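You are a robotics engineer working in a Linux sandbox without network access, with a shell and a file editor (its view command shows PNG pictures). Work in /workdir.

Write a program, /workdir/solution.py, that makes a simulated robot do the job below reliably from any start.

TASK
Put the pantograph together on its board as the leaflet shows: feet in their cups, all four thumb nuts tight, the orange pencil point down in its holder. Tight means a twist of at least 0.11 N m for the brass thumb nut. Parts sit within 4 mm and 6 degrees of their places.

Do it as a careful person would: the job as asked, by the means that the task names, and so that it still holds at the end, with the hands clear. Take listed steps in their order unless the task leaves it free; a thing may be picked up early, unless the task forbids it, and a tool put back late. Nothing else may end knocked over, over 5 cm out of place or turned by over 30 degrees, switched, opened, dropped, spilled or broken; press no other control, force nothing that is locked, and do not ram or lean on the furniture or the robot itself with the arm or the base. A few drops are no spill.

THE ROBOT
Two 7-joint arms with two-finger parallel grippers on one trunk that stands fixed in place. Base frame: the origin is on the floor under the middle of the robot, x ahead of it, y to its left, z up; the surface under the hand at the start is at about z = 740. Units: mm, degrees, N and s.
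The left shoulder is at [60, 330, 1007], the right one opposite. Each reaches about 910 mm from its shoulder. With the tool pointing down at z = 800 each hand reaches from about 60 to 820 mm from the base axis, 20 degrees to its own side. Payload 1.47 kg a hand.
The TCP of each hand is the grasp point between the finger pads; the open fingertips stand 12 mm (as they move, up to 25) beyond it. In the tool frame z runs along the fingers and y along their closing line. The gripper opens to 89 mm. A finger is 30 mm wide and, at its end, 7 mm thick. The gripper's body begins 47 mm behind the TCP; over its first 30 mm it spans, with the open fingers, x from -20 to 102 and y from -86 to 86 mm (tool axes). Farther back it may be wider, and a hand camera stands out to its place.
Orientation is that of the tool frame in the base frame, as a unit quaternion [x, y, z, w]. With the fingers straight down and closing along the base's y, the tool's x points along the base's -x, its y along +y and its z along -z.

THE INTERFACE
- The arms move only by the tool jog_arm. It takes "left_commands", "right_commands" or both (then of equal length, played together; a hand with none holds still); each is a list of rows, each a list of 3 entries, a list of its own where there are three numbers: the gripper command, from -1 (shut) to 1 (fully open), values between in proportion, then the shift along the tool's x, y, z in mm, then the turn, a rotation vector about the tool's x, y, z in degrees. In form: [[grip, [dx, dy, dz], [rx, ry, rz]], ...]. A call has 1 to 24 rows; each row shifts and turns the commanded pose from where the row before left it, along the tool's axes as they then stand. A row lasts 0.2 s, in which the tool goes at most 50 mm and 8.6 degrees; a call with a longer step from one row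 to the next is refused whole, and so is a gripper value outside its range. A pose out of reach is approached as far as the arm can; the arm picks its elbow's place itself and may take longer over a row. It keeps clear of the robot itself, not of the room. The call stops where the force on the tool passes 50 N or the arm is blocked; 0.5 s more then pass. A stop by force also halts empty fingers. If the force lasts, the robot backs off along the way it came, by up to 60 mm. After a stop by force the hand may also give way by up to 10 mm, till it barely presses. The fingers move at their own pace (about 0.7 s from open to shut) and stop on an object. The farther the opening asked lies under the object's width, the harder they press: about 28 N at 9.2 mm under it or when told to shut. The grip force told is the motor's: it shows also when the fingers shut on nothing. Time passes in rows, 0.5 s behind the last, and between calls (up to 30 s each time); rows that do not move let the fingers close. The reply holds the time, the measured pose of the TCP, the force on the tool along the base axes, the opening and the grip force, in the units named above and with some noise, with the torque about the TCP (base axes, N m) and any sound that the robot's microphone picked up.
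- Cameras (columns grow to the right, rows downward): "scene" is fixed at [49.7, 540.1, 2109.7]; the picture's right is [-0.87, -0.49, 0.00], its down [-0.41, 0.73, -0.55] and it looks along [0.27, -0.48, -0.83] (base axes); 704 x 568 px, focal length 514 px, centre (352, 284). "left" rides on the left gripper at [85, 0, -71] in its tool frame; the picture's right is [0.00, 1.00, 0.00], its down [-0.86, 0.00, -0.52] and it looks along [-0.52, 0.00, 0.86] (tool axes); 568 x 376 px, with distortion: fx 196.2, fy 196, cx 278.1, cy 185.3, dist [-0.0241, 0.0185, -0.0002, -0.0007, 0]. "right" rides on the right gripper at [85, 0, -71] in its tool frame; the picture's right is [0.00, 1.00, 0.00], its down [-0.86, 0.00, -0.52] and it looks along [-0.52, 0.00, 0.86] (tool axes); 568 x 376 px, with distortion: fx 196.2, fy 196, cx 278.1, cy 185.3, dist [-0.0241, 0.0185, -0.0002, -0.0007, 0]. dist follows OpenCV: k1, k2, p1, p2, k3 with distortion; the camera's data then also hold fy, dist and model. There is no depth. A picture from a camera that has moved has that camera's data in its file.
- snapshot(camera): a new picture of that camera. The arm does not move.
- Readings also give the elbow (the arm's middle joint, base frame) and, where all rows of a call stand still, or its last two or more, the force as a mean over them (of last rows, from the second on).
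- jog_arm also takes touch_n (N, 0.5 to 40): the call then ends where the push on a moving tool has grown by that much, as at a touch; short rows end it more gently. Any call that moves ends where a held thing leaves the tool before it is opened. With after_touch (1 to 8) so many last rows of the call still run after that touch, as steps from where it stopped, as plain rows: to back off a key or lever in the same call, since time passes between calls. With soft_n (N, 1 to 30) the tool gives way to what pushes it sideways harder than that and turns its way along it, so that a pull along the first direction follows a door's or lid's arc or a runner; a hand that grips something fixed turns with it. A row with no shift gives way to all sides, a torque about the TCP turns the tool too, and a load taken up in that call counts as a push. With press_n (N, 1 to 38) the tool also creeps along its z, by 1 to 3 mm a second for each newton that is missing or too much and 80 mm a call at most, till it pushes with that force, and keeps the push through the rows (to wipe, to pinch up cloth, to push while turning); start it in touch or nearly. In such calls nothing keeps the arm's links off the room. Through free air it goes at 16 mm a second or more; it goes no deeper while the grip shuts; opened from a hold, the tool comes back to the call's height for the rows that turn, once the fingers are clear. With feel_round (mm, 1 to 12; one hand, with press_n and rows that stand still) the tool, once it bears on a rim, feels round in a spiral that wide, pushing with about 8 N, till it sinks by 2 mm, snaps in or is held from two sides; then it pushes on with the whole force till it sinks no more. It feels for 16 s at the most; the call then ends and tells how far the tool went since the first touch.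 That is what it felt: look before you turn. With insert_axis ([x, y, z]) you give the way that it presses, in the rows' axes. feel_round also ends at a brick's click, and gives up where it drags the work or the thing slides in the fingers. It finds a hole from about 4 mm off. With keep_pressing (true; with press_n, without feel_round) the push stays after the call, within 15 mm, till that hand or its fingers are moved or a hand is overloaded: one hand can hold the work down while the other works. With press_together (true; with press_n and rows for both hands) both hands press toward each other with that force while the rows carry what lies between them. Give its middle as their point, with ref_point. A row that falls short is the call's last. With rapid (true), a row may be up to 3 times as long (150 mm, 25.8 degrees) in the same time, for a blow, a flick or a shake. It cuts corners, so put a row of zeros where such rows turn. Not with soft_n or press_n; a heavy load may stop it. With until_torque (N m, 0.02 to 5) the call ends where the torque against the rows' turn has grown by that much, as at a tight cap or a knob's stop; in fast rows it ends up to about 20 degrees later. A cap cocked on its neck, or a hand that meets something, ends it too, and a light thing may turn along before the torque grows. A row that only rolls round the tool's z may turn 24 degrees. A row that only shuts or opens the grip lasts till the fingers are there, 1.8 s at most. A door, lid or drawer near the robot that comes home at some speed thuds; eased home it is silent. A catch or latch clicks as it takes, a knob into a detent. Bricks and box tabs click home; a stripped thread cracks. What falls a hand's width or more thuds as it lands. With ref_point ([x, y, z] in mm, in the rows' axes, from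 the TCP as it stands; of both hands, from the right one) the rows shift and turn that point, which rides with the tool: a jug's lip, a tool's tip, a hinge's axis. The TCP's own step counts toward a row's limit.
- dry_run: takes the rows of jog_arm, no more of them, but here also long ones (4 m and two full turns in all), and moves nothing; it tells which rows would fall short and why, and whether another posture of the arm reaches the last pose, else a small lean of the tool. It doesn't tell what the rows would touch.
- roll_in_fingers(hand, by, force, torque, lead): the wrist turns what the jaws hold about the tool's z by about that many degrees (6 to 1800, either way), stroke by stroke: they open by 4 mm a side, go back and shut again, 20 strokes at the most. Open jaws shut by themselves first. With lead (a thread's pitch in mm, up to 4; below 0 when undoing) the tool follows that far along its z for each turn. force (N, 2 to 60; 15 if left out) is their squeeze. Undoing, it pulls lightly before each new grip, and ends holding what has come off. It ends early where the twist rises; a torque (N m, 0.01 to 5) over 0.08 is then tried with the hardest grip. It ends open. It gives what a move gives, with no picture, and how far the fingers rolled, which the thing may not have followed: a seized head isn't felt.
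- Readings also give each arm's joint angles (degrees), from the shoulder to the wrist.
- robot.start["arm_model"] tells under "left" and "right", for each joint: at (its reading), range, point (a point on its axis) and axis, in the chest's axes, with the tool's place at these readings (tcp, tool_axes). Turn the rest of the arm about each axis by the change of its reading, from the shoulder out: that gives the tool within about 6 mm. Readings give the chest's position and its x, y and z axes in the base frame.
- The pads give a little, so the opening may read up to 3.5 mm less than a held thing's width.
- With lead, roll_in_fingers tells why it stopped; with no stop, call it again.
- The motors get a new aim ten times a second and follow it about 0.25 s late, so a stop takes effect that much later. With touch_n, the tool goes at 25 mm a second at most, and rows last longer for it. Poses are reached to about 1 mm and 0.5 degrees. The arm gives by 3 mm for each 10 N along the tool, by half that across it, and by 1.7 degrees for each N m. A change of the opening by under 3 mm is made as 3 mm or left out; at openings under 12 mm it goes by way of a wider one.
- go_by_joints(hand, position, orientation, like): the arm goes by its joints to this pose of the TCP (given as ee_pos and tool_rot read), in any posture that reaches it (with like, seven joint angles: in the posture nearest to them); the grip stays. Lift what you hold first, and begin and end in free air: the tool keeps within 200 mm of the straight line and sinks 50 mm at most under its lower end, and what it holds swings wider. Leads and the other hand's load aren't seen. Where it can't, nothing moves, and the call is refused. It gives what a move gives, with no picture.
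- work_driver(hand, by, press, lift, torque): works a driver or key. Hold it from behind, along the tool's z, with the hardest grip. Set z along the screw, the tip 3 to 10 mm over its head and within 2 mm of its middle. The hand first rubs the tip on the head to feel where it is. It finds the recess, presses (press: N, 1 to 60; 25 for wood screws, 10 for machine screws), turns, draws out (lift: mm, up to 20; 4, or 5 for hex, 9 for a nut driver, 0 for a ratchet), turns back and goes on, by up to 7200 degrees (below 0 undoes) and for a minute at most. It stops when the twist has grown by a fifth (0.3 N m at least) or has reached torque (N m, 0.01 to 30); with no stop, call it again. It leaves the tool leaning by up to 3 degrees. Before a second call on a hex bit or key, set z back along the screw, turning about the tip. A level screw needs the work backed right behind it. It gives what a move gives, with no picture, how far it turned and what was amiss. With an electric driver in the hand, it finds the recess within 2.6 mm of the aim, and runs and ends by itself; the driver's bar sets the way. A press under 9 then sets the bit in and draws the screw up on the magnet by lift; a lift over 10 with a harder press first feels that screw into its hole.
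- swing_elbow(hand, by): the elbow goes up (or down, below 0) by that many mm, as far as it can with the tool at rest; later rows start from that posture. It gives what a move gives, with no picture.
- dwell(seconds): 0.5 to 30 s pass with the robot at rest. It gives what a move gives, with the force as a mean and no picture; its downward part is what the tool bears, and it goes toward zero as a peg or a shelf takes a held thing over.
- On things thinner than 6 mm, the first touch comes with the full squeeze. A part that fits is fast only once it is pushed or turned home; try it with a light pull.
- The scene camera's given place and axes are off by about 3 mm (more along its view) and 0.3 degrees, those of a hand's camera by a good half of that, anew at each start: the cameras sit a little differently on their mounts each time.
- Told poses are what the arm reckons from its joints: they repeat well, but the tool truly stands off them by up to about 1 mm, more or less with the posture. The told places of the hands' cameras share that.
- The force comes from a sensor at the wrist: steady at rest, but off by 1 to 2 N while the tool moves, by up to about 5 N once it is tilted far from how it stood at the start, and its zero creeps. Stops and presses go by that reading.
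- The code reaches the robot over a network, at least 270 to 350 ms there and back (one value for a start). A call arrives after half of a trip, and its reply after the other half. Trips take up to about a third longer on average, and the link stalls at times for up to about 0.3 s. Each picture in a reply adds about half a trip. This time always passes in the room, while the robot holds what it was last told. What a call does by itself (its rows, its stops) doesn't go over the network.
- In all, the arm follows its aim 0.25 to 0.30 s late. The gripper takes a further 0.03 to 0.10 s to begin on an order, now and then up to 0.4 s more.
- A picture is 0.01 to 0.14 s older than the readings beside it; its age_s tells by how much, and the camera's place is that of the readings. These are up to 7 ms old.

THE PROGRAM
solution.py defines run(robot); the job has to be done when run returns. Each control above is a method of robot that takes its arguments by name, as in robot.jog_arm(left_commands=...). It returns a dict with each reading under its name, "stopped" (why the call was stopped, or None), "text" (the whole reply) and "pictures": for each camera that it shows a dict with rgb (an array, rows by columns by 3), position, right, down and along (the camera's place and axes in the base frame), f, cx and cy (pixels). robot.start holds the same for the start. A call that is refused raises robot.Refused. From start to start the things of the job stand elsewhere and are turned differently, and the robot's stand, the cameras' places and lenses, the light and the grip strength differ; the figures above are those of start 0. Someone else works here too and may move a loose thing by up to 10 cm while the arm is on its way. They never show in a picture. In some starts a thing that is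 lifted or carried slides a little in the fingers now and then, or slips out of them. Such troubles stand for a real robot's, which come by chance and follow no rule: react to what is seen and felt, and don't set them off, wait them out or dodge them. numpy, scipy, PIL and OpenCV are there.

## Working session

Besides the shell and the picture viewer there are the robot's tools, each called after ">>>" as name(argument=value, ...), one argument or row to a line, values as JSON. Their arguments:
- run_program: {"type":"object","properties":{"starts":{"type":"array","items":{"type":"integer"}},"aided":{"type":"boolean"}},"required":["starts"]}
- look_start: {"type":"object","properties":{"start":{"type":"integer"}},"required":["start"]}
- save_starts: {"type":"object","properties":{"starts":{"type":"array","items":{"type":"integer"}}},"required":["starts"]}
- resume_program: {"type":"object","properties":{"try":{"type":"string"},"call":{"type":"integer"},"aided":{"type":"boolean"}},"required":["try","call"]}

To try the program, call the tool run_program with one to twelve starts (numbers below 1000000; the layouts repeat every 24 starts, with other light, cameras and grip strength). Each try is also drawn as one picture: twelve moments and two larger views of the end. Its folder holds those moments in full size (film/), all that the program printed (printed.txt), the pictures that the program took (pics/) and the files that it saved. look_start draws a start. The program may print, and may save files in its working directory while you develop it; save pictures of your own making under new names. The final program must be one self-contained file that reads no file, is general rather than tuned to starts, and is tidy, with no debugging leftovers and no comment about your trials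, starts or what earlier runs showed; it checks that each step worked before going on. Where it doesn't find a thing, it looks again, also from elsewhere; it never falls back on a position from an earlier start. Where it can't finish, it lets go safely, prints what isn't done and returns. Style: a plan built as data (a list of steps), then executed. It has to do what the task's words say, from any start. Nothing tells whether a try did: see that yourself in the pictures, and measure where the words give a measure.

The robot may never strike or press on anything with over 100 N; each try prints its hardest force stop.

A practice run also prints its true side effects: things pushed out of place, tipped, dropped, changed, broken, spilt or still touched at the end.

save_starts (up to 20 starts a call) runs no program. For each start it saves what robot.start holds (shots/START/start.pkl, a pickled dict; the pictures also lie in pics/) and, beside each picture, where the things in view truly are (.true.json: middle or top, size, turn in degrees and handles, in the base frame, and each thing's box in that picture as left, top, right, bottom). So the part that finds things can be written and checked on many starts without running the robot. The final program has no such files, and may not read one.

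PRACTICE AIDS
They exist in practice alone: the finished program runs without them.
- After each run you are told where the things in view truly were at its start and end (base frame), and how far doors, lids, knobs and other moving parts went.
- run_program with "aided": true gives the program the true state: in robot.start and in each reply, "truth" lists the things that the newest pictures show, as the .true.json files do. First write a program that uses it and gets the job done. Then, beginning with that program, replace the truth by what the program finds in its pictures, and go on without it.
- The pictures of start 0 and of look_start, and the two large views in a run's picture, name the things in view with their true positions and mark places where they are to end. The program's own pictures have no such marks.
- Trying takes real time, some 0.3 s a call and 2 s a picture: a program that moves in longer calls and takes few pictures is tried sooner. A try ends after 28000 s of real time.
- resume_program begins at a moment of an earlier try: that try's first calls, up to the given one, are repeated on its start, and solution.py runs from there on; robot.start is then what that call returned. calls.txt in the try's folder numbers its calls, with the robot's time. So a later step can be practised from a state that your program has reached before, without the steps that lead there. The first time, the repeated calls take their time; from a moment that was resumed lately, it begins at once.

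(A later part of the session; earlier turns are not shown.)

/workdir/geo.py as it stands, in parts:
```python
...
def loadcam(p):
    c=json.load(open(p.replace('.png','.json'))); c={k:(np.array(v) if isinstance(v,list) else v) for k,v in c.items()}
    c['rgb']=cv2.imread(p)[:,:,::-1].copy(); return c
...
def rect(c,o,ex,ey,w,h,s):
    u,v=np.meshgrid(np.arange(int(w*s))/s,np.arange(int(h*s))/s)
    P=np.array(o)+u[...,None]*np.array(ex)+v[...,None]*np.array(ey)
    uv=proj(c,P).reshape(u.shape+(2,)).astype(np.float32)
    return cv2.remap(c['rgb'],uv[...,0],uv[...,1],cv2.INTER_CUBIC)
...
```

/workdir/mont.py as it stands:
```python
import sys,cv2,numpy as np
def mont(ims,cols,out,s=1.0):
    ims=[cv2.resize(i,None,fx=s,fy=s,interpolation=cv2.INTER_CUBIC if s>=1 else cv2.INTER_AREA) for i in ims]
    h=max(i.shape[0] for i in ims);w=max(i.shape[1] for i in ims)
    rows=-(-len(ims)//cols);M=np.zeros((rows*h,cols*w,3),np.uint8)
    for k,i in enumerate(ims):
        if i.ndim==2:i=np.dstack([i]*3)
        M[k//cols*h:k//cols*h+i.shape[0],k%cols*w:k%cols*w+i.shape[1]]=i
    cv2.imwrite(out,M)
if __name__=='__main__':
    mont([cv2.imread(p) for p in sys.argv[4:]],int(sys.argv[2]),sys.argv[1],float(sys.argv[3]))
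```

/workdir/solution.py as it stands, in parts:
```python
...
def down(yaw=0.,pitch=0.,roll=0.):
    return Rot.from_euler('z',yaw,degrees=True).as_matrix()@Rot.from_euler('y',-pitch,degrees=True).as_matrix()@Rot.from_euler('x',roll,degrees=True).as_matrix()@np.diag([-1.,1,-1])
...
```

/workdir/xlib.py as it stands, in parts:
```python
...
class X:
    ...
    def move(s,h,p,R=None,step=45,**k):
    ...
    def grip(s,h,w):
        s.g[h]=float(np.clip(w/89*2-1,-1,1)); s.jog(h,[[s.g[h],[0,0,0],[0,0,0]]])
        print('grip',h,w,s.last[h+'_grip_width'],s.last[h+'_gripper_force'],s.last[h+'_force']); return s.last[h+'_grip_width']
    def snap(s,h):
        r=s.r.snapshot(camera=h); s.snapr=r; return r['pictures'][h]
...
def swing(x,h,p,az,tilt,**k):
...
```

>>> run_program(
  starts=[0],
)

```text
start 0: the program ran to its end; ended at 94 s after 65 calls; force stops 0; side effects: none; picture: runs/005_start0/film.png
truly, at the start (base frame, mm): pantograph board middle [738.0, 100.0, 760.0], turned -91.0 degrees; red pantograph bar middle [696.0, 461.0, 768.0], turned 4.0 degrees; green pantograph bar middle [617.0, 381.0, 764.0], turned 33.0 degrees; blue pantograph bar middle [735.0, -150.0, 770.0], turned 0.0 degrees; yellow pantograph bar middle [735.0, -210.0, 773.0], turned 0.0 degrees; jumbo pencil middle [701.0, 522.0, 801.0], turned -86.0 degrees; brass thumb nut middle [647.0, -332.0, 748.0], turned -113.0 degrees; brass thumb nut middle [693.0, -251.0, 757.0], turned 158.0 degrees; brass thumb nut middle [601.0, -195.0, 757.0], turned 61.0 degrees; brass thumb nut middle [850.0, -215.0, 757.0], turned -167.0 degrees; upper bar board middle [735.0, -210.0, 755.0], turned -90.0 degrees
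truly, at the end (base frame, mm): pantograph board middle [738.0, 100.0, 760.0], turned -91.0 degrees; red pantograph bar middle [696.0, 461.0, 768.0], turned 4.0 degrees; green pantograph bar middle [617.0, 381.0, 764.0], turned 33.0 degrees; blue pantograph bar middle [735.0, -150.0, 770.0], turned 0.0 degrees; yellow pantograph bar middle [735.0, -210.0, 773.0], turned 0.0 degrees; jumbo pencil middle [701.0, 522.0, 801.0], turned -86.0 degrees; brass thumb nut middle [647.0, -332.0, 748.0], turned -113.0 degrees; brass thumb nut middle [693.0, -251.0, 757.0], turned 158.0 degrees; brass thumb nut middle [601.0, -195.0, 757.0], turned 61.0 degrees; brass thumb nut middle [850.0, -215.0, 757.0], turned -167.0 degrees; upper bar board middle [735.0, -210.0, 755.0], turned -90.0 degrees; lower bar board middle [696.0, 461.0, 765.0], turned -86.0 degrees
ft 20 19.9 0.0 [0.0, 0.2, 0.0]
20 [569.6, 200.1, 765.1] [-0.1, -0.1, 0.1] stopped in row 6 (left hand): the force on the tool changed by as much as was asked; the commanded pose now lies on the row's line, as far along as the tool got
grip left 10 10.1 0.0 [0.1, 0.2, -0.3]
10 [569.8, 200.2, 765.0] [-0.4, 0.2, 0.5] stopped in row 7 (left hand): the force on the tool changed by as much as was asked; the commanded pose now lies on the row's line, as far along as the tool got
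grip left 0 0.0 22.8 [0.1, -0.1, -0.3]
0 [570.0, 200.5, 763.9] [0.0, -0.2, -0.1] stopped in row 7 (left hand): the force on the tool changed by as much as was asked; the commanded pose now lies on the row's line, as far along as the tool got
grip left 24 24.1 0.0 [-0.2, 0.0, -0.4]
swing left [570 200 785] 0 15 err [-0.4 -0.5 -0.4] 0.24 F [-0.2, 0.1, -0.1] J [36.4, 22.2, -20.2, 129.1, 9.8, 15.9, 9.7] t 79.4 
move left [570 200 745] err [ 0.3 -0.8 22.9] 0.12 F [-0.1, 0.1, -0.1] J [34.9, 24.7, -18.3, 128.8, 11.2, 13.8, 8.7] t 81.5 stopped in row 6 (left hand): the force on the tool changed by as much as was asked; the commanded pose now lies on the row's line, as far along as the tool got
move left [570 200 790] err [-1.   1.5 -0.2] 0.0 F [-0.2, 0.2, -0.1] J [36.5, 21.3, -20.5, 129.3, 9.2, 16.6, 9.9] t 82.5 
swing left [570 200 785] 0 30 err [ 0.2 -0.5  0.5] 0.15 F [-0.1, 0.0, -0.2] J [43.8, 23.6, -25.3, 139.3, 8.2, -8.8, 14.2] t 83.8 
move left [570 200 745] err [ 0.5 -1.1 24.2] 0.11 F [-0.1, -0.1, 0.3] J [40.9, 26.3, -22.3, 138.7, 7.9, -11.1, 14.8] t 86.0 stopped in row 7 (left hand): the force on the tool changed by as much as was asked; the commanded pose now lies on the row's line, as far along as the tool got
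move left [570 200 790] err [-1.   0.6 -0.9] 0.0 F [0.1, -0.3, -0.3] J [44.4, 22.8, -26.1, 139.6, 8.4, -8.2, 13.8] t 87.1 
swing left [570 200 785] 0 45 err [ 0.8 -0.5  0.3] 0.12 F [0.0, 0.0, 0.0] J [48.1, 32.0, -26.3, 144.5, 13.2, -34.6, 16.6] t 88.5 
move left [570 200 745] err [ 0.5 -0.2 23.2] 0.19 F [-0.2, 0.1, 0.2] J [46.5, 35.5, -24.7, 143.4, 12.6, -37.0, 18.2] t 90.8 stopped in row 7 (left hand): the force on the tool changed by as much as was asked; the commanded pose now lies on the row's line, as far along as the tool got
move left [570 200 790] err [-0.6  0.  -0.2] 0.11 F [0.0, -0.1, -0.5] J [48.4, 30.9, -26.5, 145.0, 13.8, -34.2, 15.8] t 92.0 
swing left [570 200 950] 0 0 err [-0.3  0.9  0.6] 0.36 F [0.0, 0.1, 0.2] J [60.4, 17.2, -51.5, 105.4, 15.2, 64.4, 3.5] t 94.2
```

```bash
cd /workdir; head -46 runs/005_start0/printed.txt | cut -c1-420 | sed 's/stopped in row.*//' 
```

```text
swing left [560 300 950] 0 10 err [0.  0.5 0.3] 0.34 F [-0.4, -0.2, 0.0] J [28.7, 0.1, -25.1, 122.6, -1.1, 47.3, 4.5] t 5.3 
swing right [ 560 -300  950] 0 10 err [-0.2  0.5  0.2] 0.15 F [0.6, 0.2, 0.0] J [-62.9, 0.1, 66.6, 122.7, -0.9, 47.2, 4.2] t 10.8 
swing left [790 150 850] -14 30 err [-0.5  0.4 -0.2] 0.38 F [-0.4, 0.2, -0.4] J [24.3, 46.2, -13.1, 82.2, 19.0, 23.4, -11.6] t 13.4 
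a [789.5, 150.4, 849.8] [0.959, -0.115, 0.255, 0.031] [-0.4, 0.2, -0.4] 13.4
dwell [789.5, 150.4, 849.7] [0.959, -0.115, 0.256, 0.031] [-0.1, 0.0, -0.2] 14.8
dwell [789.5, 150.4, 849.8] [0.959, -0.115, 0.256, 0.031] [-0.2, -0.1, -0.4] 16.1
0 [789.5, 150.4, 849.8] [0.959, -0.115, 0.256, 0.031] [-0.3, 0.0, -0.2] 17.2
0.3 [789.5, 150.4, 849.8] [0.959, -0.115, 0.256, 0.031] [-0.2, 0.1, -0.1] 18.3
0.3 [790.0, 149.2, 849.8] [0.959, -0.115, 0.256, 0.03] [-0.2, -0.2, -0.2] 19.4
0.3 [790.0, 149.2, 849.8] [0.959, -0.115, 0.256, 0.031] [-0.2, -0.1, -0.3] 20.5
-0.3 [790.0, 149.2, 849.8] [0.959, -0.115, 0.256, 0.031] [-0.1, 0.0, -0.2] 21.6
-0.3 [790.0, 149.3, 849.8] [0.959, -0.115, 0.256, 0.031] [-0.3, -0.1, -0.3] 22.8
1 [790.0, 149.2, 849.8] [0.959, -0.115, 0.256, 0.031] [-0.2, -0.1, -0.2] 23.9
1 [789.7, 148.3, 849.9] [0.959, -0.115, 0.256, 0.03] [-0.1, 0.1, -0.3] 25.0
-2 [790.1, 149.6, 849.6] [0.959, -0.115, 0.256, 0.031] [-0.4, 0.0, -0.5] 26.1
10 [787.7, 140.8, 850.0] [0.959, -0.115, 0.256, 0.03] [-0.2, 0.0, -0.6] 27.2
-10 [789.8, 149.0, 850.0] [0.959, -0.116, 0.256, 0.031] [-0.5, -0.2, -0.4] 28.2
0 [790.2, 150.1, 849.7] [0.959, -0.116, 0.256, 0.032] [-0.2, -0.1, -0.5] 29.4
('x', 0.3) [790.2, 150.1, 849.6] [0.959, -0.116, 0.256, 0.032] [-0.2, -0.1, -0.4] 30.4
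('x', 0.3) [790.2, 150.0, 849.7] [0.959, -0.116, 0.256, 0.032] [-0.1, 0.0, -0.4] 31.6
('x', -0.3) [790.2, 150.0, 849.7] [0.959, -0.116, 0.256, 0.032] [-0.3, -0.1, -0.4] 32.6
('x', -0.3) [790.2, 150.1, 849.6] [0.959, -0.116, 0.256, 0.032] [-0.1, -0.1, -0.4] 33.7
('x', 2) [791.6, 149.9, 850.7] [0.959, -0.116, 0.256, 0.032] [-0.2, -0.1, -0.4] 34.8
('x', -2) [789.8, 149.9, 849.6] [0.959, -0.116, 0.256, 0.032] [-0.2, 0.3, -0.4] 35.9
{'stopped': None, 'text': 'left hand would fall short: row 1 (row 1: the arm is stretched; short by 47.0 mm and 0.0 degrees; no clear posture reaches the last pose from here)', 'left hand would fall short': 'row 1 (row 1: the arm is stretched; short by 47.0 mm and 0.0 degrees; no clear posture reaches the last pose from here)', 'pictures': {}}
swing left [600 300 930] 0 0 err [ 0.3  0.1 -0.2] 0.57 F [0.1, -0.1, -0.1] J [25.2, 16.4, -24.5, 104.2, 7.7, 60.6, -2.4] t 38.6 
swing left [570 200 800] 0 0 err [ 0.2  0.2 -0.1] 0.43 F [-0.2, -0.4, -0.1] J [33.3, 25.5, -20.2, 114.4, 13.1, 42.5, 5.2] t 40.4 
grip left 89 88.8 0.0 [0.0, -0.1, -0.2]
89 [569.8, 200.0, 752.3] [-0.1, -0.1, 0.2] 
grip left 50 50.1 0.0 [-0.2, 0.0, -0.2]
50 [569.6, 200.2, 762.9] [-0.1, -0.1, 0.1] 
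grip left 32 31.9 0.0 [-0.1, 0.0, 0.1]
32 [569.3, 199.7, 764.7] [-0.5, -0.1, 0.3] 
grip left 24 24.1 0.1 [-0.2, 0.1, -0.2]
24 [569.6, 200.1, 765.1] [0.2, 0.1, -0.1] 
grip left 20 19.9 0.0 [0.0, 0.2, 0.0]
20 [569.6, 200.1, 765.1] [-0.1, -0.1, 0.1] 
grip left 10 10.1 0.0 [0.1, 0.2, -0.3]
10 [569.8, 200.2, 765.0] [-0.4, 0.2, 0.5] 
grip left 0 0.0 22.8 [0.1, -0.1, -0.3]
0 [570.0, 200.5, 763.9] [0.0, -0.2, -0.1] 
grip left 24 24.1 0.0 [-0.2, 0.0, -0.4]
swing left [570 200 785] 0 15 err [-0.4 -0.5 -0.4] 0.24 F [-0.2, 0.1, -0.1] J [36.4, 22.2, -20.2, 129.1, 9.8, 15.9, 9.7] t 79.4 
move left [570 200 745] err [ 0.3 -0.8 22.9] 0.12 F [-0.1, 0.1, -0.1] J [34.9, 24.7, -18.3, 128.8, 11.2, 13.8, 8.7] t 81.5 
move left [570 200 790] err [-1.   1.5 -0.2] 0.0 F [-0.2, 0.2, -0.1] J [36.5, 21.3, -20.5, 129.3, 9.2, 16.6, 9.9] t 82.5 
swing left [570 200 785] 0 30 err [ 0.2 -0.5  0.5] 0.15 F [-0.1, 0.0, -0.2] J [43.8, 23.6, -25.3, 139.3, 8.2, -8.8, 14.2] t 83.8 
```

```bash
cd /workdir
cat > e4.py <<'EOF'
def run(robot):
    x=X(robot)
    swing(x,'left',[560,300,950],0,10)
    swing(x,'right',[560,-300,950],0,10)
    # nut
    x.grip('right',40)
    swing(x,'right',[601,-195,830],0,0); x.snap('right')
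    x.move('right',[601,-195,779]); x.snap('right'); x.grip('right',10); x.snap('right')
    x.move('right',[560,-195,950])
    swing(x,'right',[500,-60,1000],90,90)
    swing(x,'left',[500,170,1000],-90,0)
    x.move('right',[500,45,1010]); x.snap('left')
    x.move('right',[500,45,1025]); x.snap('left')
    x.move('right',[500,-60,1000])
    swing(x,'right',[601,-195,850],0,0); x.move('right',[601,-195,779.5]); x.grip('right',40); x.move('right',[601,-195,900])
    swing(x,'right',[500,-170,1000],90,0)
    # green
    swing(x,'left',[617,381,900],33,0); x.grip('left',45); x.move('left',[617,381,779]); x.snap('left'); x.grip('left',5); x.snap('left')
    x.move('left',[617,381,950])
    def show(dx,dy=0):
        R=np.array([[1,0,0],[0,0,-1],[0,1,0.]])
        x.move('left',[500+dx,-55+dy,1005],R); x.snap('right')
    swing(x,'left',[500,200,1000],0,0)
    R=np.array([[1,0,0],[0,0,-1],[0,1,0.]])
    x.move('left',[500,60,1000],R)
    show(55); show(-55)
    x.move('left',[500,60,1000],R)
    swing(x,'left',[617,381,950],33,0); x.move('left',[617,381,780]); x.grip('left',45); x.move('left',[617,381,900])
    swing(x,'left',[741,464,900],4,0); x.move('left',[741,464,783]); x.snap('left'); x.grip('left',5); x.snap('left')
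    x.move('left',[700,464,950]); x.snap('left')
    swing(x,'left',[500,200,1000],0,0)
    x.move('left',[500,60,1000],R)
    show(45); show(-65)
    x.move('left',[500,60,1000],R)
    swing(x,'left',[700,464,950],4,0);x.move('left',[741,464,850]); x.move('left',[741,464,784]); x.grip('left',45); x.move('left',[700,464,950])
EOF
cat xlib.py e4.py > solution.py
```

```text
(no output)
```

>>> run_program(
  starts=[0],
)

```text
start 0: the program crashed; ended at 69 s after 37 calls; force stops 0; side effects: pg green is still touched; picture: runs/006_start0/film.png
truly, at the start (base frame, mm): pantograph board middle [738.0, 100.0, 760.0], turned -91.0 degrees; red pantograph bar middle [696.0, 461.0, 768.0], turned 4.0 degrees; green pantograph bar middle [617.0, 381.0, 764.0], turned 33.0 degrees; blue pantograph bar middle [735.0, -150.0, 770.0], turned 0.0 degrees; yellow pantograph bar middle [735.0, -210.0, 773.0], turned 0.0 degrees; jumbo pencil middle [701.0, 522.0, 801.0], turned -86.0 degrees; brass thumb nut middle [647.0, -332.0, 748.0], turned -113.0 degrees; brass thumb nut middle [693.0, -251.0, 757.0], turned 158.0 degrees; brass thumb nut middle [601.0, -195.0, 757.0], turned 61.0 degrees; brass thumb nut middle [850.0, -215.0, 757.0], turned -167.0 degrees; upper bar board middle [735.0, -210.0, 755.0], turned -90.0 degrees
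truly, at the end (base frame, mm): pantograph board middle [738.0, 100.0, 760.0], turned -91.0 degrees; red pantograph bar middle [696.0, 461.0, 768.0], turned 4.0 degrees; green pantograph bar middle [500.0, 45.0, 1001.0], turned 5.0 degrees; blue pantograph bar middle [735.0, -150.0, 770.0], turned 0.0 degrees; yellow pantograph bar middle [735.0, -210.0, 773.0], turned 0.0 degrees; jumbo pencil middle [701.0, 522.0, 801.0], turned -86.0 degrees; brass thumb nut middle [647.0, -332.0, 748.0], turned -113.0 degrees; brass thumb nut middle [693.0, -251.0, 757.0], turned 158.0 degrees; brass thumb nut middle [602.0, -195.0, 757.0], turned 61.0 degrees; brass thumb nut middle [850.0, -215.0, 757.0], turned -167.0 degrees; upper bar board middle [735.0, -210.0, 755.0], turned -90.0 degrees
, 51.2, 17.2] t 37.0 
move right [ 601.  -195.   779.5] err [ 1.  -0.2  0.1] 0.46 F [0.0, -0.2, 0.4] J [6.2, 31.5, 8.5, 107.0, -6.7, 42.1, 18.6] t 38.4 
grip right 40 40.0 0.0 [0.2, -0.1, 0.5]
move right [ 601 -195  900] err [-0.7  0.2 -0.1] 0.0 F [0.0, 0.0, 1.2] J [5.5, 20.4, 9.7, 102.0, -4.0, 58.1, 17.0] t 41.2 
swing right [ 500 -170 1000] 90 0 err [-0.7 -0.3 -0.7] 0.58 F [0.4, -0.4, 0.4] J [1.4, -1.9, 18.4, 113.7, 0.4, 67.7, -70.8] t 44.5 
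swing left [617 381 900] 33 0 err [ 0.2  0.1 -0.6] 0.36 F [-0.2, 0.0, -0.3] J [26.0, 25.0, -36.4, 100.8, 16.9, 60.1, 16.5] t 48.5 
grip left 45 45.1 0.0 [-0.1, 0.0, -0.5]
move left [617 381 779] err [ 0.4  0.3 -1. ] 0.11 F [0.3, 0.1, 0.2] J [22.9, 36.5, -31.5, 105.4, 25.9, 45.7, 10.7] t 51.7 
grip left 5 19.9 28.3 [0.1, 0.3, -0.3]
move left [617 381 950] err [-1.   0.   0.5] 0.0 F [-0.1, 0.2, -0.3] J [26.4, 21.6, -37.4, 96.5, 14.1, 66.9, 18.2] t 56.1 
swing left [ 500  200 1000] 0 0 err [ 0.2 -0.7 -0.8] 0.28 F [0.0, 0.4, -0.4] J [43.0, -3.6, -25.7, 115.3, -1.9, 67.8, 18.0] t 58.3 
move left [ 500   60 1000] err [1.4 0.6 0.7] 0.23 F [0.3, 0.3, -0.7] J [39.4, 17.0, -38.7, 128.1, 98.4, 97.0, -50.8] t 61.7 
move left [ 555  -55 1005] err [-0.2 -0.8 -0.4] 0.27 F [0.5, 0.5, -1.0] J [42.9, 27.4, -29.7, 111.9, 110.8, 88.1, -44.6] t 63.2 
move left [ 445  -55 1005] err [ 0.   0.9 -0.3] 0.44 F [0.1, 0.5, -1.0] J [50.6, 10.1, -29.9, 133.5, 109.5, 81.5, -52.8] t 66.0 
move left [ 500   60 1000] err [-0.1 -0.5  0.8] 0.3 F [0.5, 0.3, -0.5] J [39.9, 16.7, -39.0, 128.2, 98.1, 96.5, -51.0] t 68.0 
Traceback (most recent call last):
  File "solution.py", line 82, in run
    swing(x,'left',[617,381,950],33,0); x.move('left',[617,381,780]); x.grip('left',45); x.move('left',[617,381,900])
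    ~~~~~^^^^^^^^^^^^^^^^^^^^^^^^^^^^^
  File "solution.py", line 51, in swing
    x.jog(h,rows[i:i+24],**k)
    ~~~~~^^^^^^^^^^^^^^^^^^^^
  File "solution.py", line 19, in jog
    s.last=s.r.jog_arm(**{h+'_commands':rows},**k); return s.last
           ~~~~~~~~~~~^^^^^^^^^^^^^^^^^^^^^^^^^^^^
Refused: row 1 steps farther than a row can; nothing moved
```

```bash
cd /workdir; ls runs/006_start0/pics/*.png | xargs -n1 basename | tr '\n' ' '; grep grip runs/006_start0/printed.txt; python3 -c "
import glob,cv2
from mont import mont
f=sorted(glob.glob('runs/006_start0/pics/*.png'))[3:]
ims=[cv2.imread(p) for p in f]
mont([ims[2][40:340,130:430],ims[4][:300,130:430],ims[6][40:340,130:430],ims[7][:300,130:430],ims[8][:300,130:430]],3,'v/a.png',2)
"
```

```text
000_left.png 000_right.png 000_scene.png 007_right.png 010_right.png 012_right.png 018_left.png 021_left.png 034_left.png 036_left.png 043_right.png 045_right.png grip right 40 40.3 0.0 [0.1, -0.1, 0.7]
grip right 10 24.1 27.8 [0.2, 0.1, 0.3]
grip right 40 40.0 0.0 [0.2, -0.1, 0.5]
grip left 45 45.1 0.0 [-0.1, 0.0, -0.5]
grip left 5 19.9 28.3 [0.1, 0.3, -0.3]
    swing(x,'left',[617,381,950],33,0); x.move('left',[617,381,780]); x.grip('left',45); x.move('left',[617,381,900])
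```

View /workdir/v/a.png

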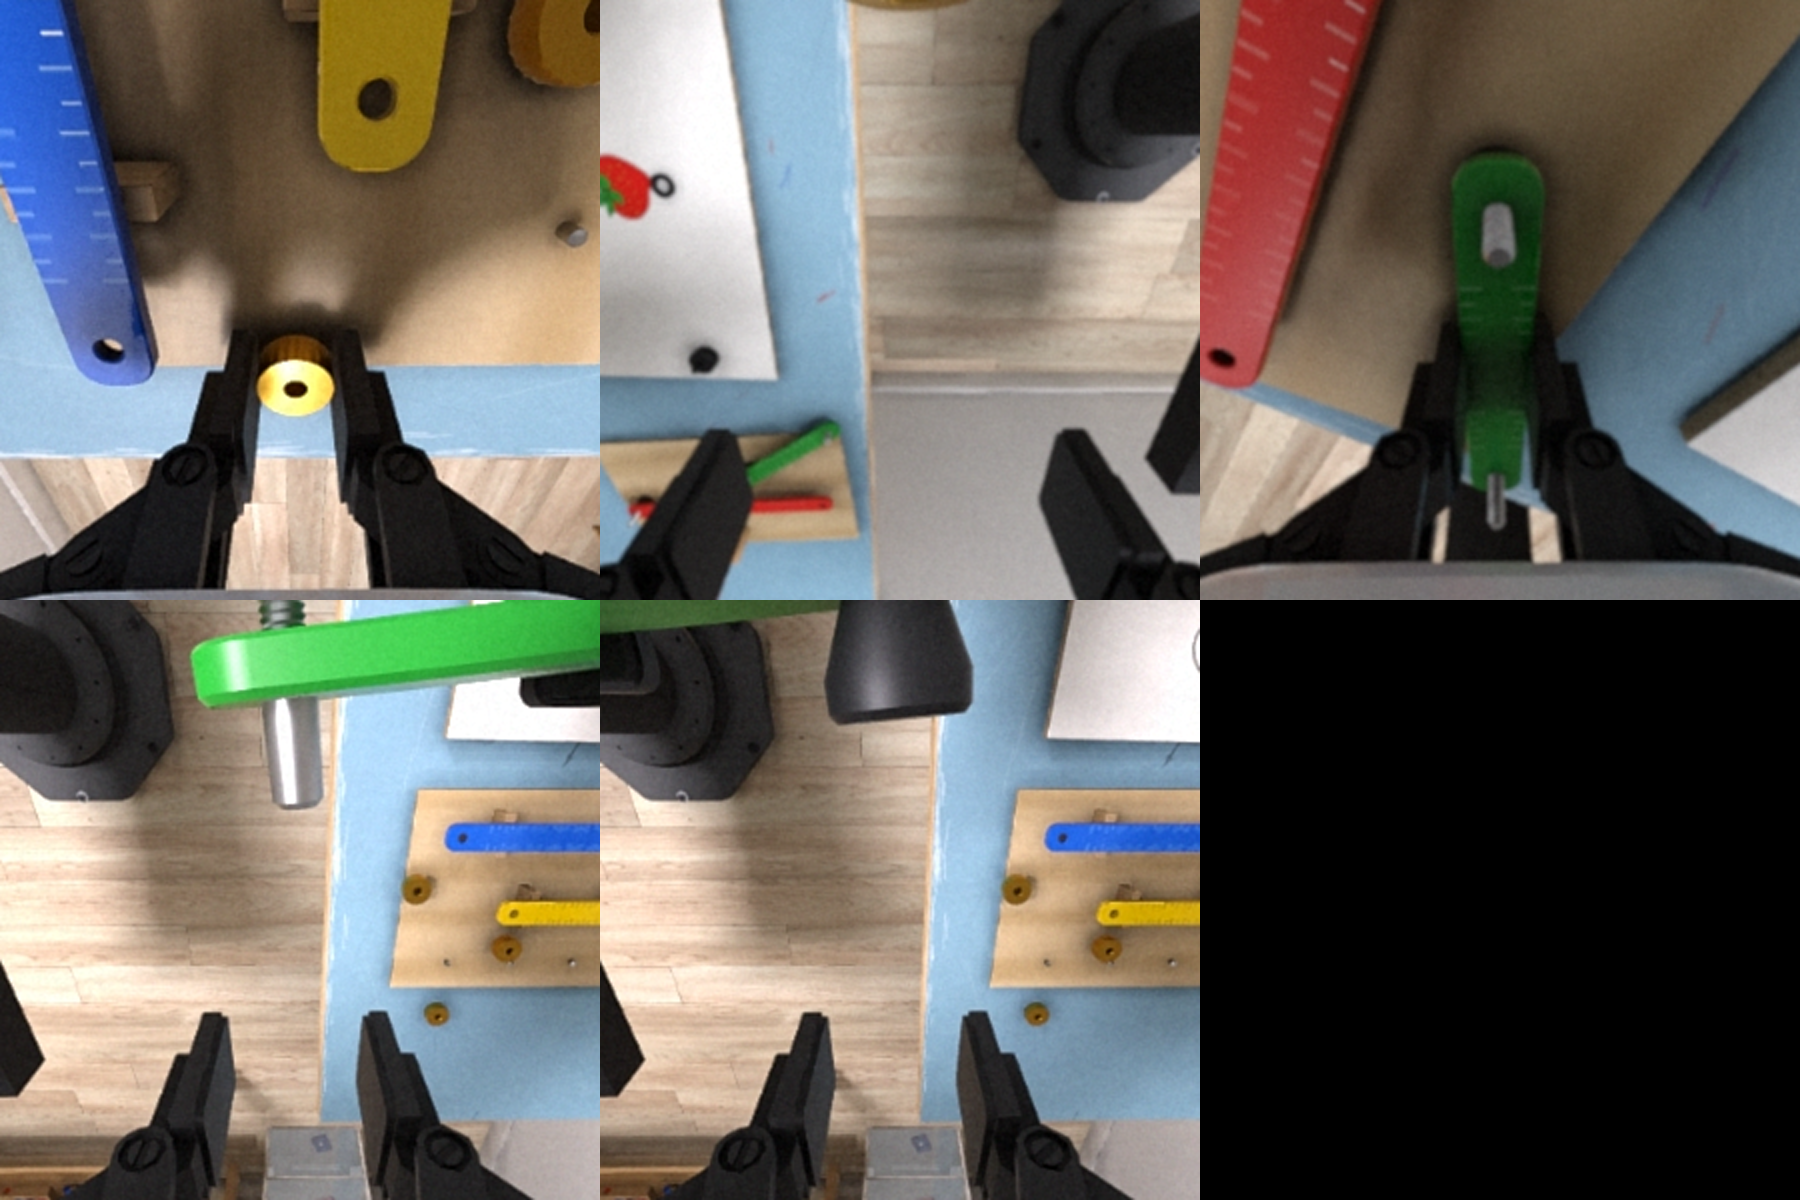

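```bash
cd /workdir; cat >> geo.py <<'EOF'
def grid(im,s,step=5):
    im=im.copy()
    for x in np.arange(0,im.shape[1],step*s):
        for y in np.arange(0,im.shape[0],step*s):
            cv2.drawMarker(im,(int(x),int(y)),(255,0,255),cv2.MARKER_CROSS,5,1)
    return im
EOF
python3 -c "
from geo import *
from mont import mont
P='runs/006_start0/pics/'
a=loadcam(P+'012_right.png'); b=loadcam(P+'043_right.png'); c=loadcam(P+'045_right.png'); d=loadcam('runs/003_start0/pics/024_left.png');e=loadcam('runs/004_start0/pics/019_left.png');f=loadcam('runs/004_start0/pics/017_left.png');g=loadcam('runs/004_start0/pics/022_left.png');h=loadcam('runs/004_start0/pics/028_left.png');i=loadcam('runs/004_start0/pics/006_right.png')
s=10
ims=[rect(a,[660,-230,776],[1,0,0],[0,1,0],40,40,s),rect(a,[605,-170,776],[1,0,0],[0,1,0],40,40,s),
rect(b,[480,-60,1005],[1,0,0],[0,-1,0],40,40,s),rect(c,[480,-60,1005],[1,0,0],[0,-1,0],40,40,s),
rect(e,[655,97,752],[1,0,0],[0,1,0],40,40,s),rect(g,[734,21,752],[1,0,0],[0,1,0],40,40,s),
rect(f,[679,286,785],[0,-1,0],[0,0,-1],40,40,s),rect(h,[550,351,790],[1,0,0],[0,0,-1],40,40,s)]
mont([np.ascontiguousarray(grid((255*(i/255.)**0.6).astype(np.uint8),s)[:,:,::-1]) for i in ims],4,'v/a.png')
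"
```

```text
(no output)
```

View /workdir/v/a.png

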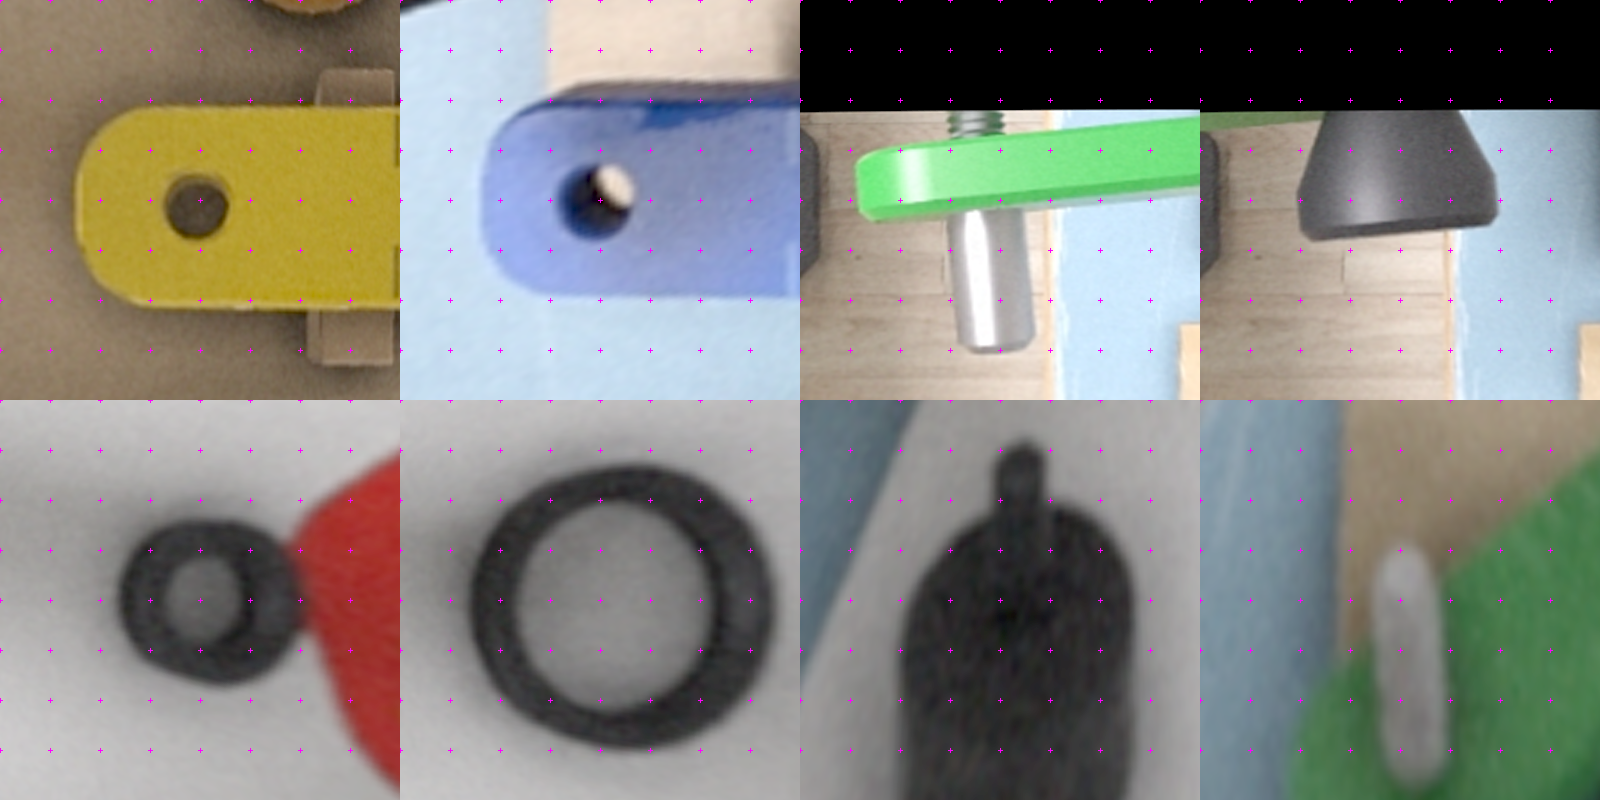

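```bash
cd /workdir
mkdir -p src; cat > src/10_base.py <<'EOF'
"""Assembles a pantograph on its board with two arms and their hand cameras."""
import math

import cv2
import numpy as np
from scipy.optimize import least_squares
from scipy.spatial.transform import Rotation

UP = np.array([0.0, 0.0, 1.0])
TABLE = 740.0
TRAVEL_Z = 925.0
SHOULDER = {"left": np.array([60.0, 330.0, 1007.0]), "right": np.array([60.0, -330.0, 1007.0])}
CAMERA_IN_TOOL = np.array([85.0, 0.0, -71.0])
CAMERA_TILT = 31.15
EASY_REACH = 622.0
FULL_REACH = 638.0


class Trouble(Exception):
    """A step did not work out."""


# ---------------------------------------------------------------- poses

def unit(v):
    v = np.asarray(v, float)
    return v / np.linalg.norm(v, axis=-1, keepdims=True)


def wrap(angle):
    return (angle + 180.0) % 360.0 - 180.0


def bearing(v):
    return math.degrees(math.atan2(v[1], v[0]))


def heading(angle):
    return np.array([math.cos(math.radians(angle)), math.sin(math.radians(angle)), 0.0])


def turn(vector):
    return Rotation.from_rotvec(np.asarray(vector, float), degrees=True).as_matrix()


def turn_of(matrix):
    return Rotation.from_matrix(matrix).as_rotvec(degrees=True)


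def attitude(azimuth, lean=0.0, roll=0.0):
    """Tool axes with the camera toward `azimuth` and the fingers leaning that way from straight down."""
    return Rotation.from_euler("ZYX", [azimuth, -lean, roll + 180.0], degrees=True).as_matrix()


def angles_of(matrix):
    azimuth, pitch, roll = Rotation.from_matrix(matrix).as_euler("ZYX", degrees=True)
    return np.array([azimuth, -pitch, wrap(roll - 180.0)])


class Pose:
    """A rigid placement; `a @ b` chains two of them and `a(points)` maps points."""

    def __init__(self, p=(0.0, 0.0, 0.0), R=None):
        self.p = np.array(p, float)
        self.R = np.eye(3) if R is None else np.array(R, float)

    def __call__(self, points):
        return np.asarray(points, float) @ self.R.T + self.p

    def __matmul__(self, other):
        return Pose(self(other.p), self.R @ other.R)

    def inverse(self):
        return Pose(-self.R.T @ self.p, self.R.T)

    def shifted(self, shift):
        return Pose(self.p + shift, self.R)

    def raised(self, height):
        return self.shifted(UP * height)

    def turned(self, vector, about):
        Q = turn(vector)
        return Pose(about + Q @ (self.p - about), Q @ self.R)

    @property
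    def yaw(self):
        return bearing(self.R[:, 0])

    @property
    def tilt(self):
        return math.degrees(math.acos(np.clip(self.R[2, 2], -1.0, 1.0)))


def flat(x, y, z, yaw=0.0):
    return Pose((x, y, z), turn(UP * yaw))


def stretch(side, tool):
    """The distance from shoulder to wrist that this tool pose asks for."""
    axis = tool.R[:, 2]
    flange = tool.p - 247.0 * axis - SHOULDER[side]
    along = flange @ axis
    return math.hypot(along, np.linalg.norm(flange - along * axis) - 76.0)


def wrist_turn(side, tool):
    """How far the camera is turned away from the direction in which the arm reaches."""
    return wrap(angles_of(tool.R)[0] - bearing(tool.p - 247.0 * tool.R[:, 2] - SHOULDER[side]))


def within_reach(side, tool, limit=EASY_REACH):
    """The pose, drawn level toward the shoulder as far as the arm needs."""
    inward = unit((SHOULDER[side] - tool.p) * [1.0, 1.0, 0.0])
    for _ in range(100):
        if stretch(side, tool) <= limit:
            break
        tool = tool.shifted(inward * 4.0)
    return tool
EOF
cat > src/20_view.py <<'EOF'


# ---------------------------------------------------------------- pictures

class View:
    """One picture of a hand camera, with the place it was taken from."""

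    def __init__(self, picture, opening=89.0):
        self.rgb = np.asarray(picture["rgb"], np.float32)
        axes = np.array([picture["right"], picture["down"], picture["along"]], float).T
        self.pose = Pose(picture["position"], Rotation.from_matrix(axes).as_matrix())
        self.focal = np.array([picture["f"], picture.get("fy", picture["f"])], float)
        self.centre = np.array([picture["cx"], picture["cy"]], float)
        self.dist = np.array(picture.get("dist", np.zeros(5)), float)
        self.opening = opening

    def normalised(self, points):
        q = (np.asarray(points, float) - self.pose.p) @ self.pose.R
        return q[..., :2] / np.maximum(q[..., 2:], 1.0)

    def project(self, points):
        n = np.clip(self.normalised(points), -3.0, 3.0)
        x, y = n[..., 0], n[..., 1]
        k1, k2, p1, p2, k3 = self.dist
        r2 = x * x + y * y
        gain = 1.0 + r2 * (k1 + r2 * (k2 + r2 * k3))
        gain = np.where(r2 > 3.6, np.maximum(gain, 1.0), gain)
        u = x * gain + 2 * p1 * x * y + p2 * (r2 + 2 * x * x)
        v = y * gain + p1 * (r2 + 2 * y * y) + 2 * p2 * x * y
        return np.stack([u, v], -1) * self.focal + self.centre

    def sample(self, pixels, image=None):
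        pixels = np.asarray(pixels, np.float32)
        return cv2.remap(self.rgb if image is None else image, pixels[..., 0], pixels[..., 1], cv2.INTER_LINEAR)
EOF
cat > src/40_arm.py <<'EOF'


# ---------------------------------------------------------------- moving

class Arm:
    """One arm: turns wanted poses into rows and keeps its newest readings."""

    def __init__(self, robot, side):
        self.robot, self.side = robot, side
        self.asked = 89.0
        self.read(robot.start)
        self.aim = self.tool

    def read(self, reply):
        side = self.side
        self.reply = reply
        self.tool = Pose(reply[side + "_ee_pos"], Rotation.from_quat(reply[side + "_tool_rot"]).as_matrix())
        self.force = np.array(reply[side + "_force"], float)
        self.torque = np.array(reply[side + "_ft_torque"], float)
        self.opening = float(reply[side + "_grip_width"])
        self.joints = np.array(reply[side + "_joint angles"], float)

    def row(self, start, end, opening=None):
        grip = np.clip((self.asked if opening is None else opening) / 44.5 - 1.0, -1.0, 1.0)
        step = start.inverse() @ end
        return [float(grip), step.p.tolist(), turn_of(step.R).tolist()]

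    def send(self, rows, end, **options):
        """Plays rows that lead to `end`; tells whether they all ran."""
        self.read(self.robot.jog_arm(**{self.side + "_commands": rows}, **options))
        stopped = self.reply["stopped"]
        astray = np.linalg.norm(self.tool.p - end.p) > 6.0
        self.aim = self.tool if stopped or astray else end
        return not stopped

    def follow(self, poses, **options):
        for first in range(0, len(poses), 24):
            batch = [self.aim] + poses[first:first + 24]
            if not self.send([self.row(a, b) for a, b in zip(batch, batch[1:])], batch[-1], **options):
                return False
        return True

    def line(self, start, goal, step=40.0):
        """Poses on the straight way, turning the way round that the wrist allows."""
        first = angles_of(start.R)
        change = wrap(angles_of(goal.R) - first)
        if abs(change[0]) > 40.0:
            sign = 1.0 if self.side == "left" else -1.0
            now = sign * self.joints[6]
            now += wrap(wrist_turn(self.side, start) - now)
            wanted = wrist_turn(self.side, goal) - now
            change[0] = wanted + wrap(change[0] - wanted)
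        count = max(1, math.ceil(np.linalg.norm(goal.p - start.p) / step), math.ceil(np.abs(change).sum() / 8.4))
        return [Pose(start.p + (goal.p - start.p) * i / count, attitude(*(first + change * i / count)))
                for i in range(1, count + 1)]

    def move(self, goal, step=40.0, **options):
        return self.follow(self.line(self.aim, goal, step), **options)

    def travel(self, goal, height=TRAVEL_Z):
        """Goes up, across and down to a pose in free air."""
        def above(pose):
            return within_reach(self.side, pose.raised(max(0.0, height - pose.p[2])), FULL_REACH - 8.0)

        up, over = above(self.aim), above(goal)
        across = [within_reach(self.side, pose, FULL_REACH - 8.0) for pose in self.line(up, over, 36.0)]
        path = self.line(self.aim, up) + across + self.line(over, goal, 30.0)
        poses = [self.aim]
        for pose in path:
            if np.linalg.norm(pose.p - poses[-1].p) > 0.01 or np.abs(pose.R - poses[-1].R).max() > 1e-4:
                poses += self.line(poses[-1], pose, 48.0)
        if not self.follow(poses[1:]) or np.linalg.norm(self.tool.p - goal.p) > 6.0:
            raise Trouble(f"the {self.side} hand did not get to {np.round(goal.p)}: {self.reply['stopped']}")

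    def grip(self, opening):
        self.asked = opening
        self.send([self.row(self.aim, self.aim)], self.aim)
        return self.opening

    def look(self):
        return View(self.robot.snapshot(camera=self.side)["pictures"][self.side], self.opening)

    def over(self, point, height, azimuth=None, lean=CAMERA_TILT):
        """The tool pose that has the point in the middle of the picture, from that far."""
        point = np.asarray(point, float)
        R = attitude(bearing(point - SHOULDER[self.side]) if azimuth is None else azimuth, lean)
        sight = R @ turn([0.0, -CAMERA_TILT, 0.0]) @ UP
        return within_reach(self.side, Pose(point - sight * height - R @ CAMERA_IN_TOOL, R))

    def park(self):
        self.travel(Pose((470.0, SHOULDER[self.side][1] * 1.3, 960.0), attitude(0.0, 20.0)))
EOF
cat > e5.py <<'EOF'
def run(robot):
    L,R=Arm(robot,'left'),Arm(robot,'right')
    R.park()
    for a,pts in ((L,[(580,420),(720,400),(720,130),(580,110)]),(R,[(570,-360),(730,-340),(720,-100),(570,-120)])):
        for x,y in pts:
            a.travel(a.over((x,y,TABLE),310,0.0)); a.look(); print(a.tool.p,a.joints,a.reply['clock'])
        a.park()
EOF
cat src/10_base.py src/20_view.py src/40_arm.py e5.py > solution.py
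```

```text
(no output)
```

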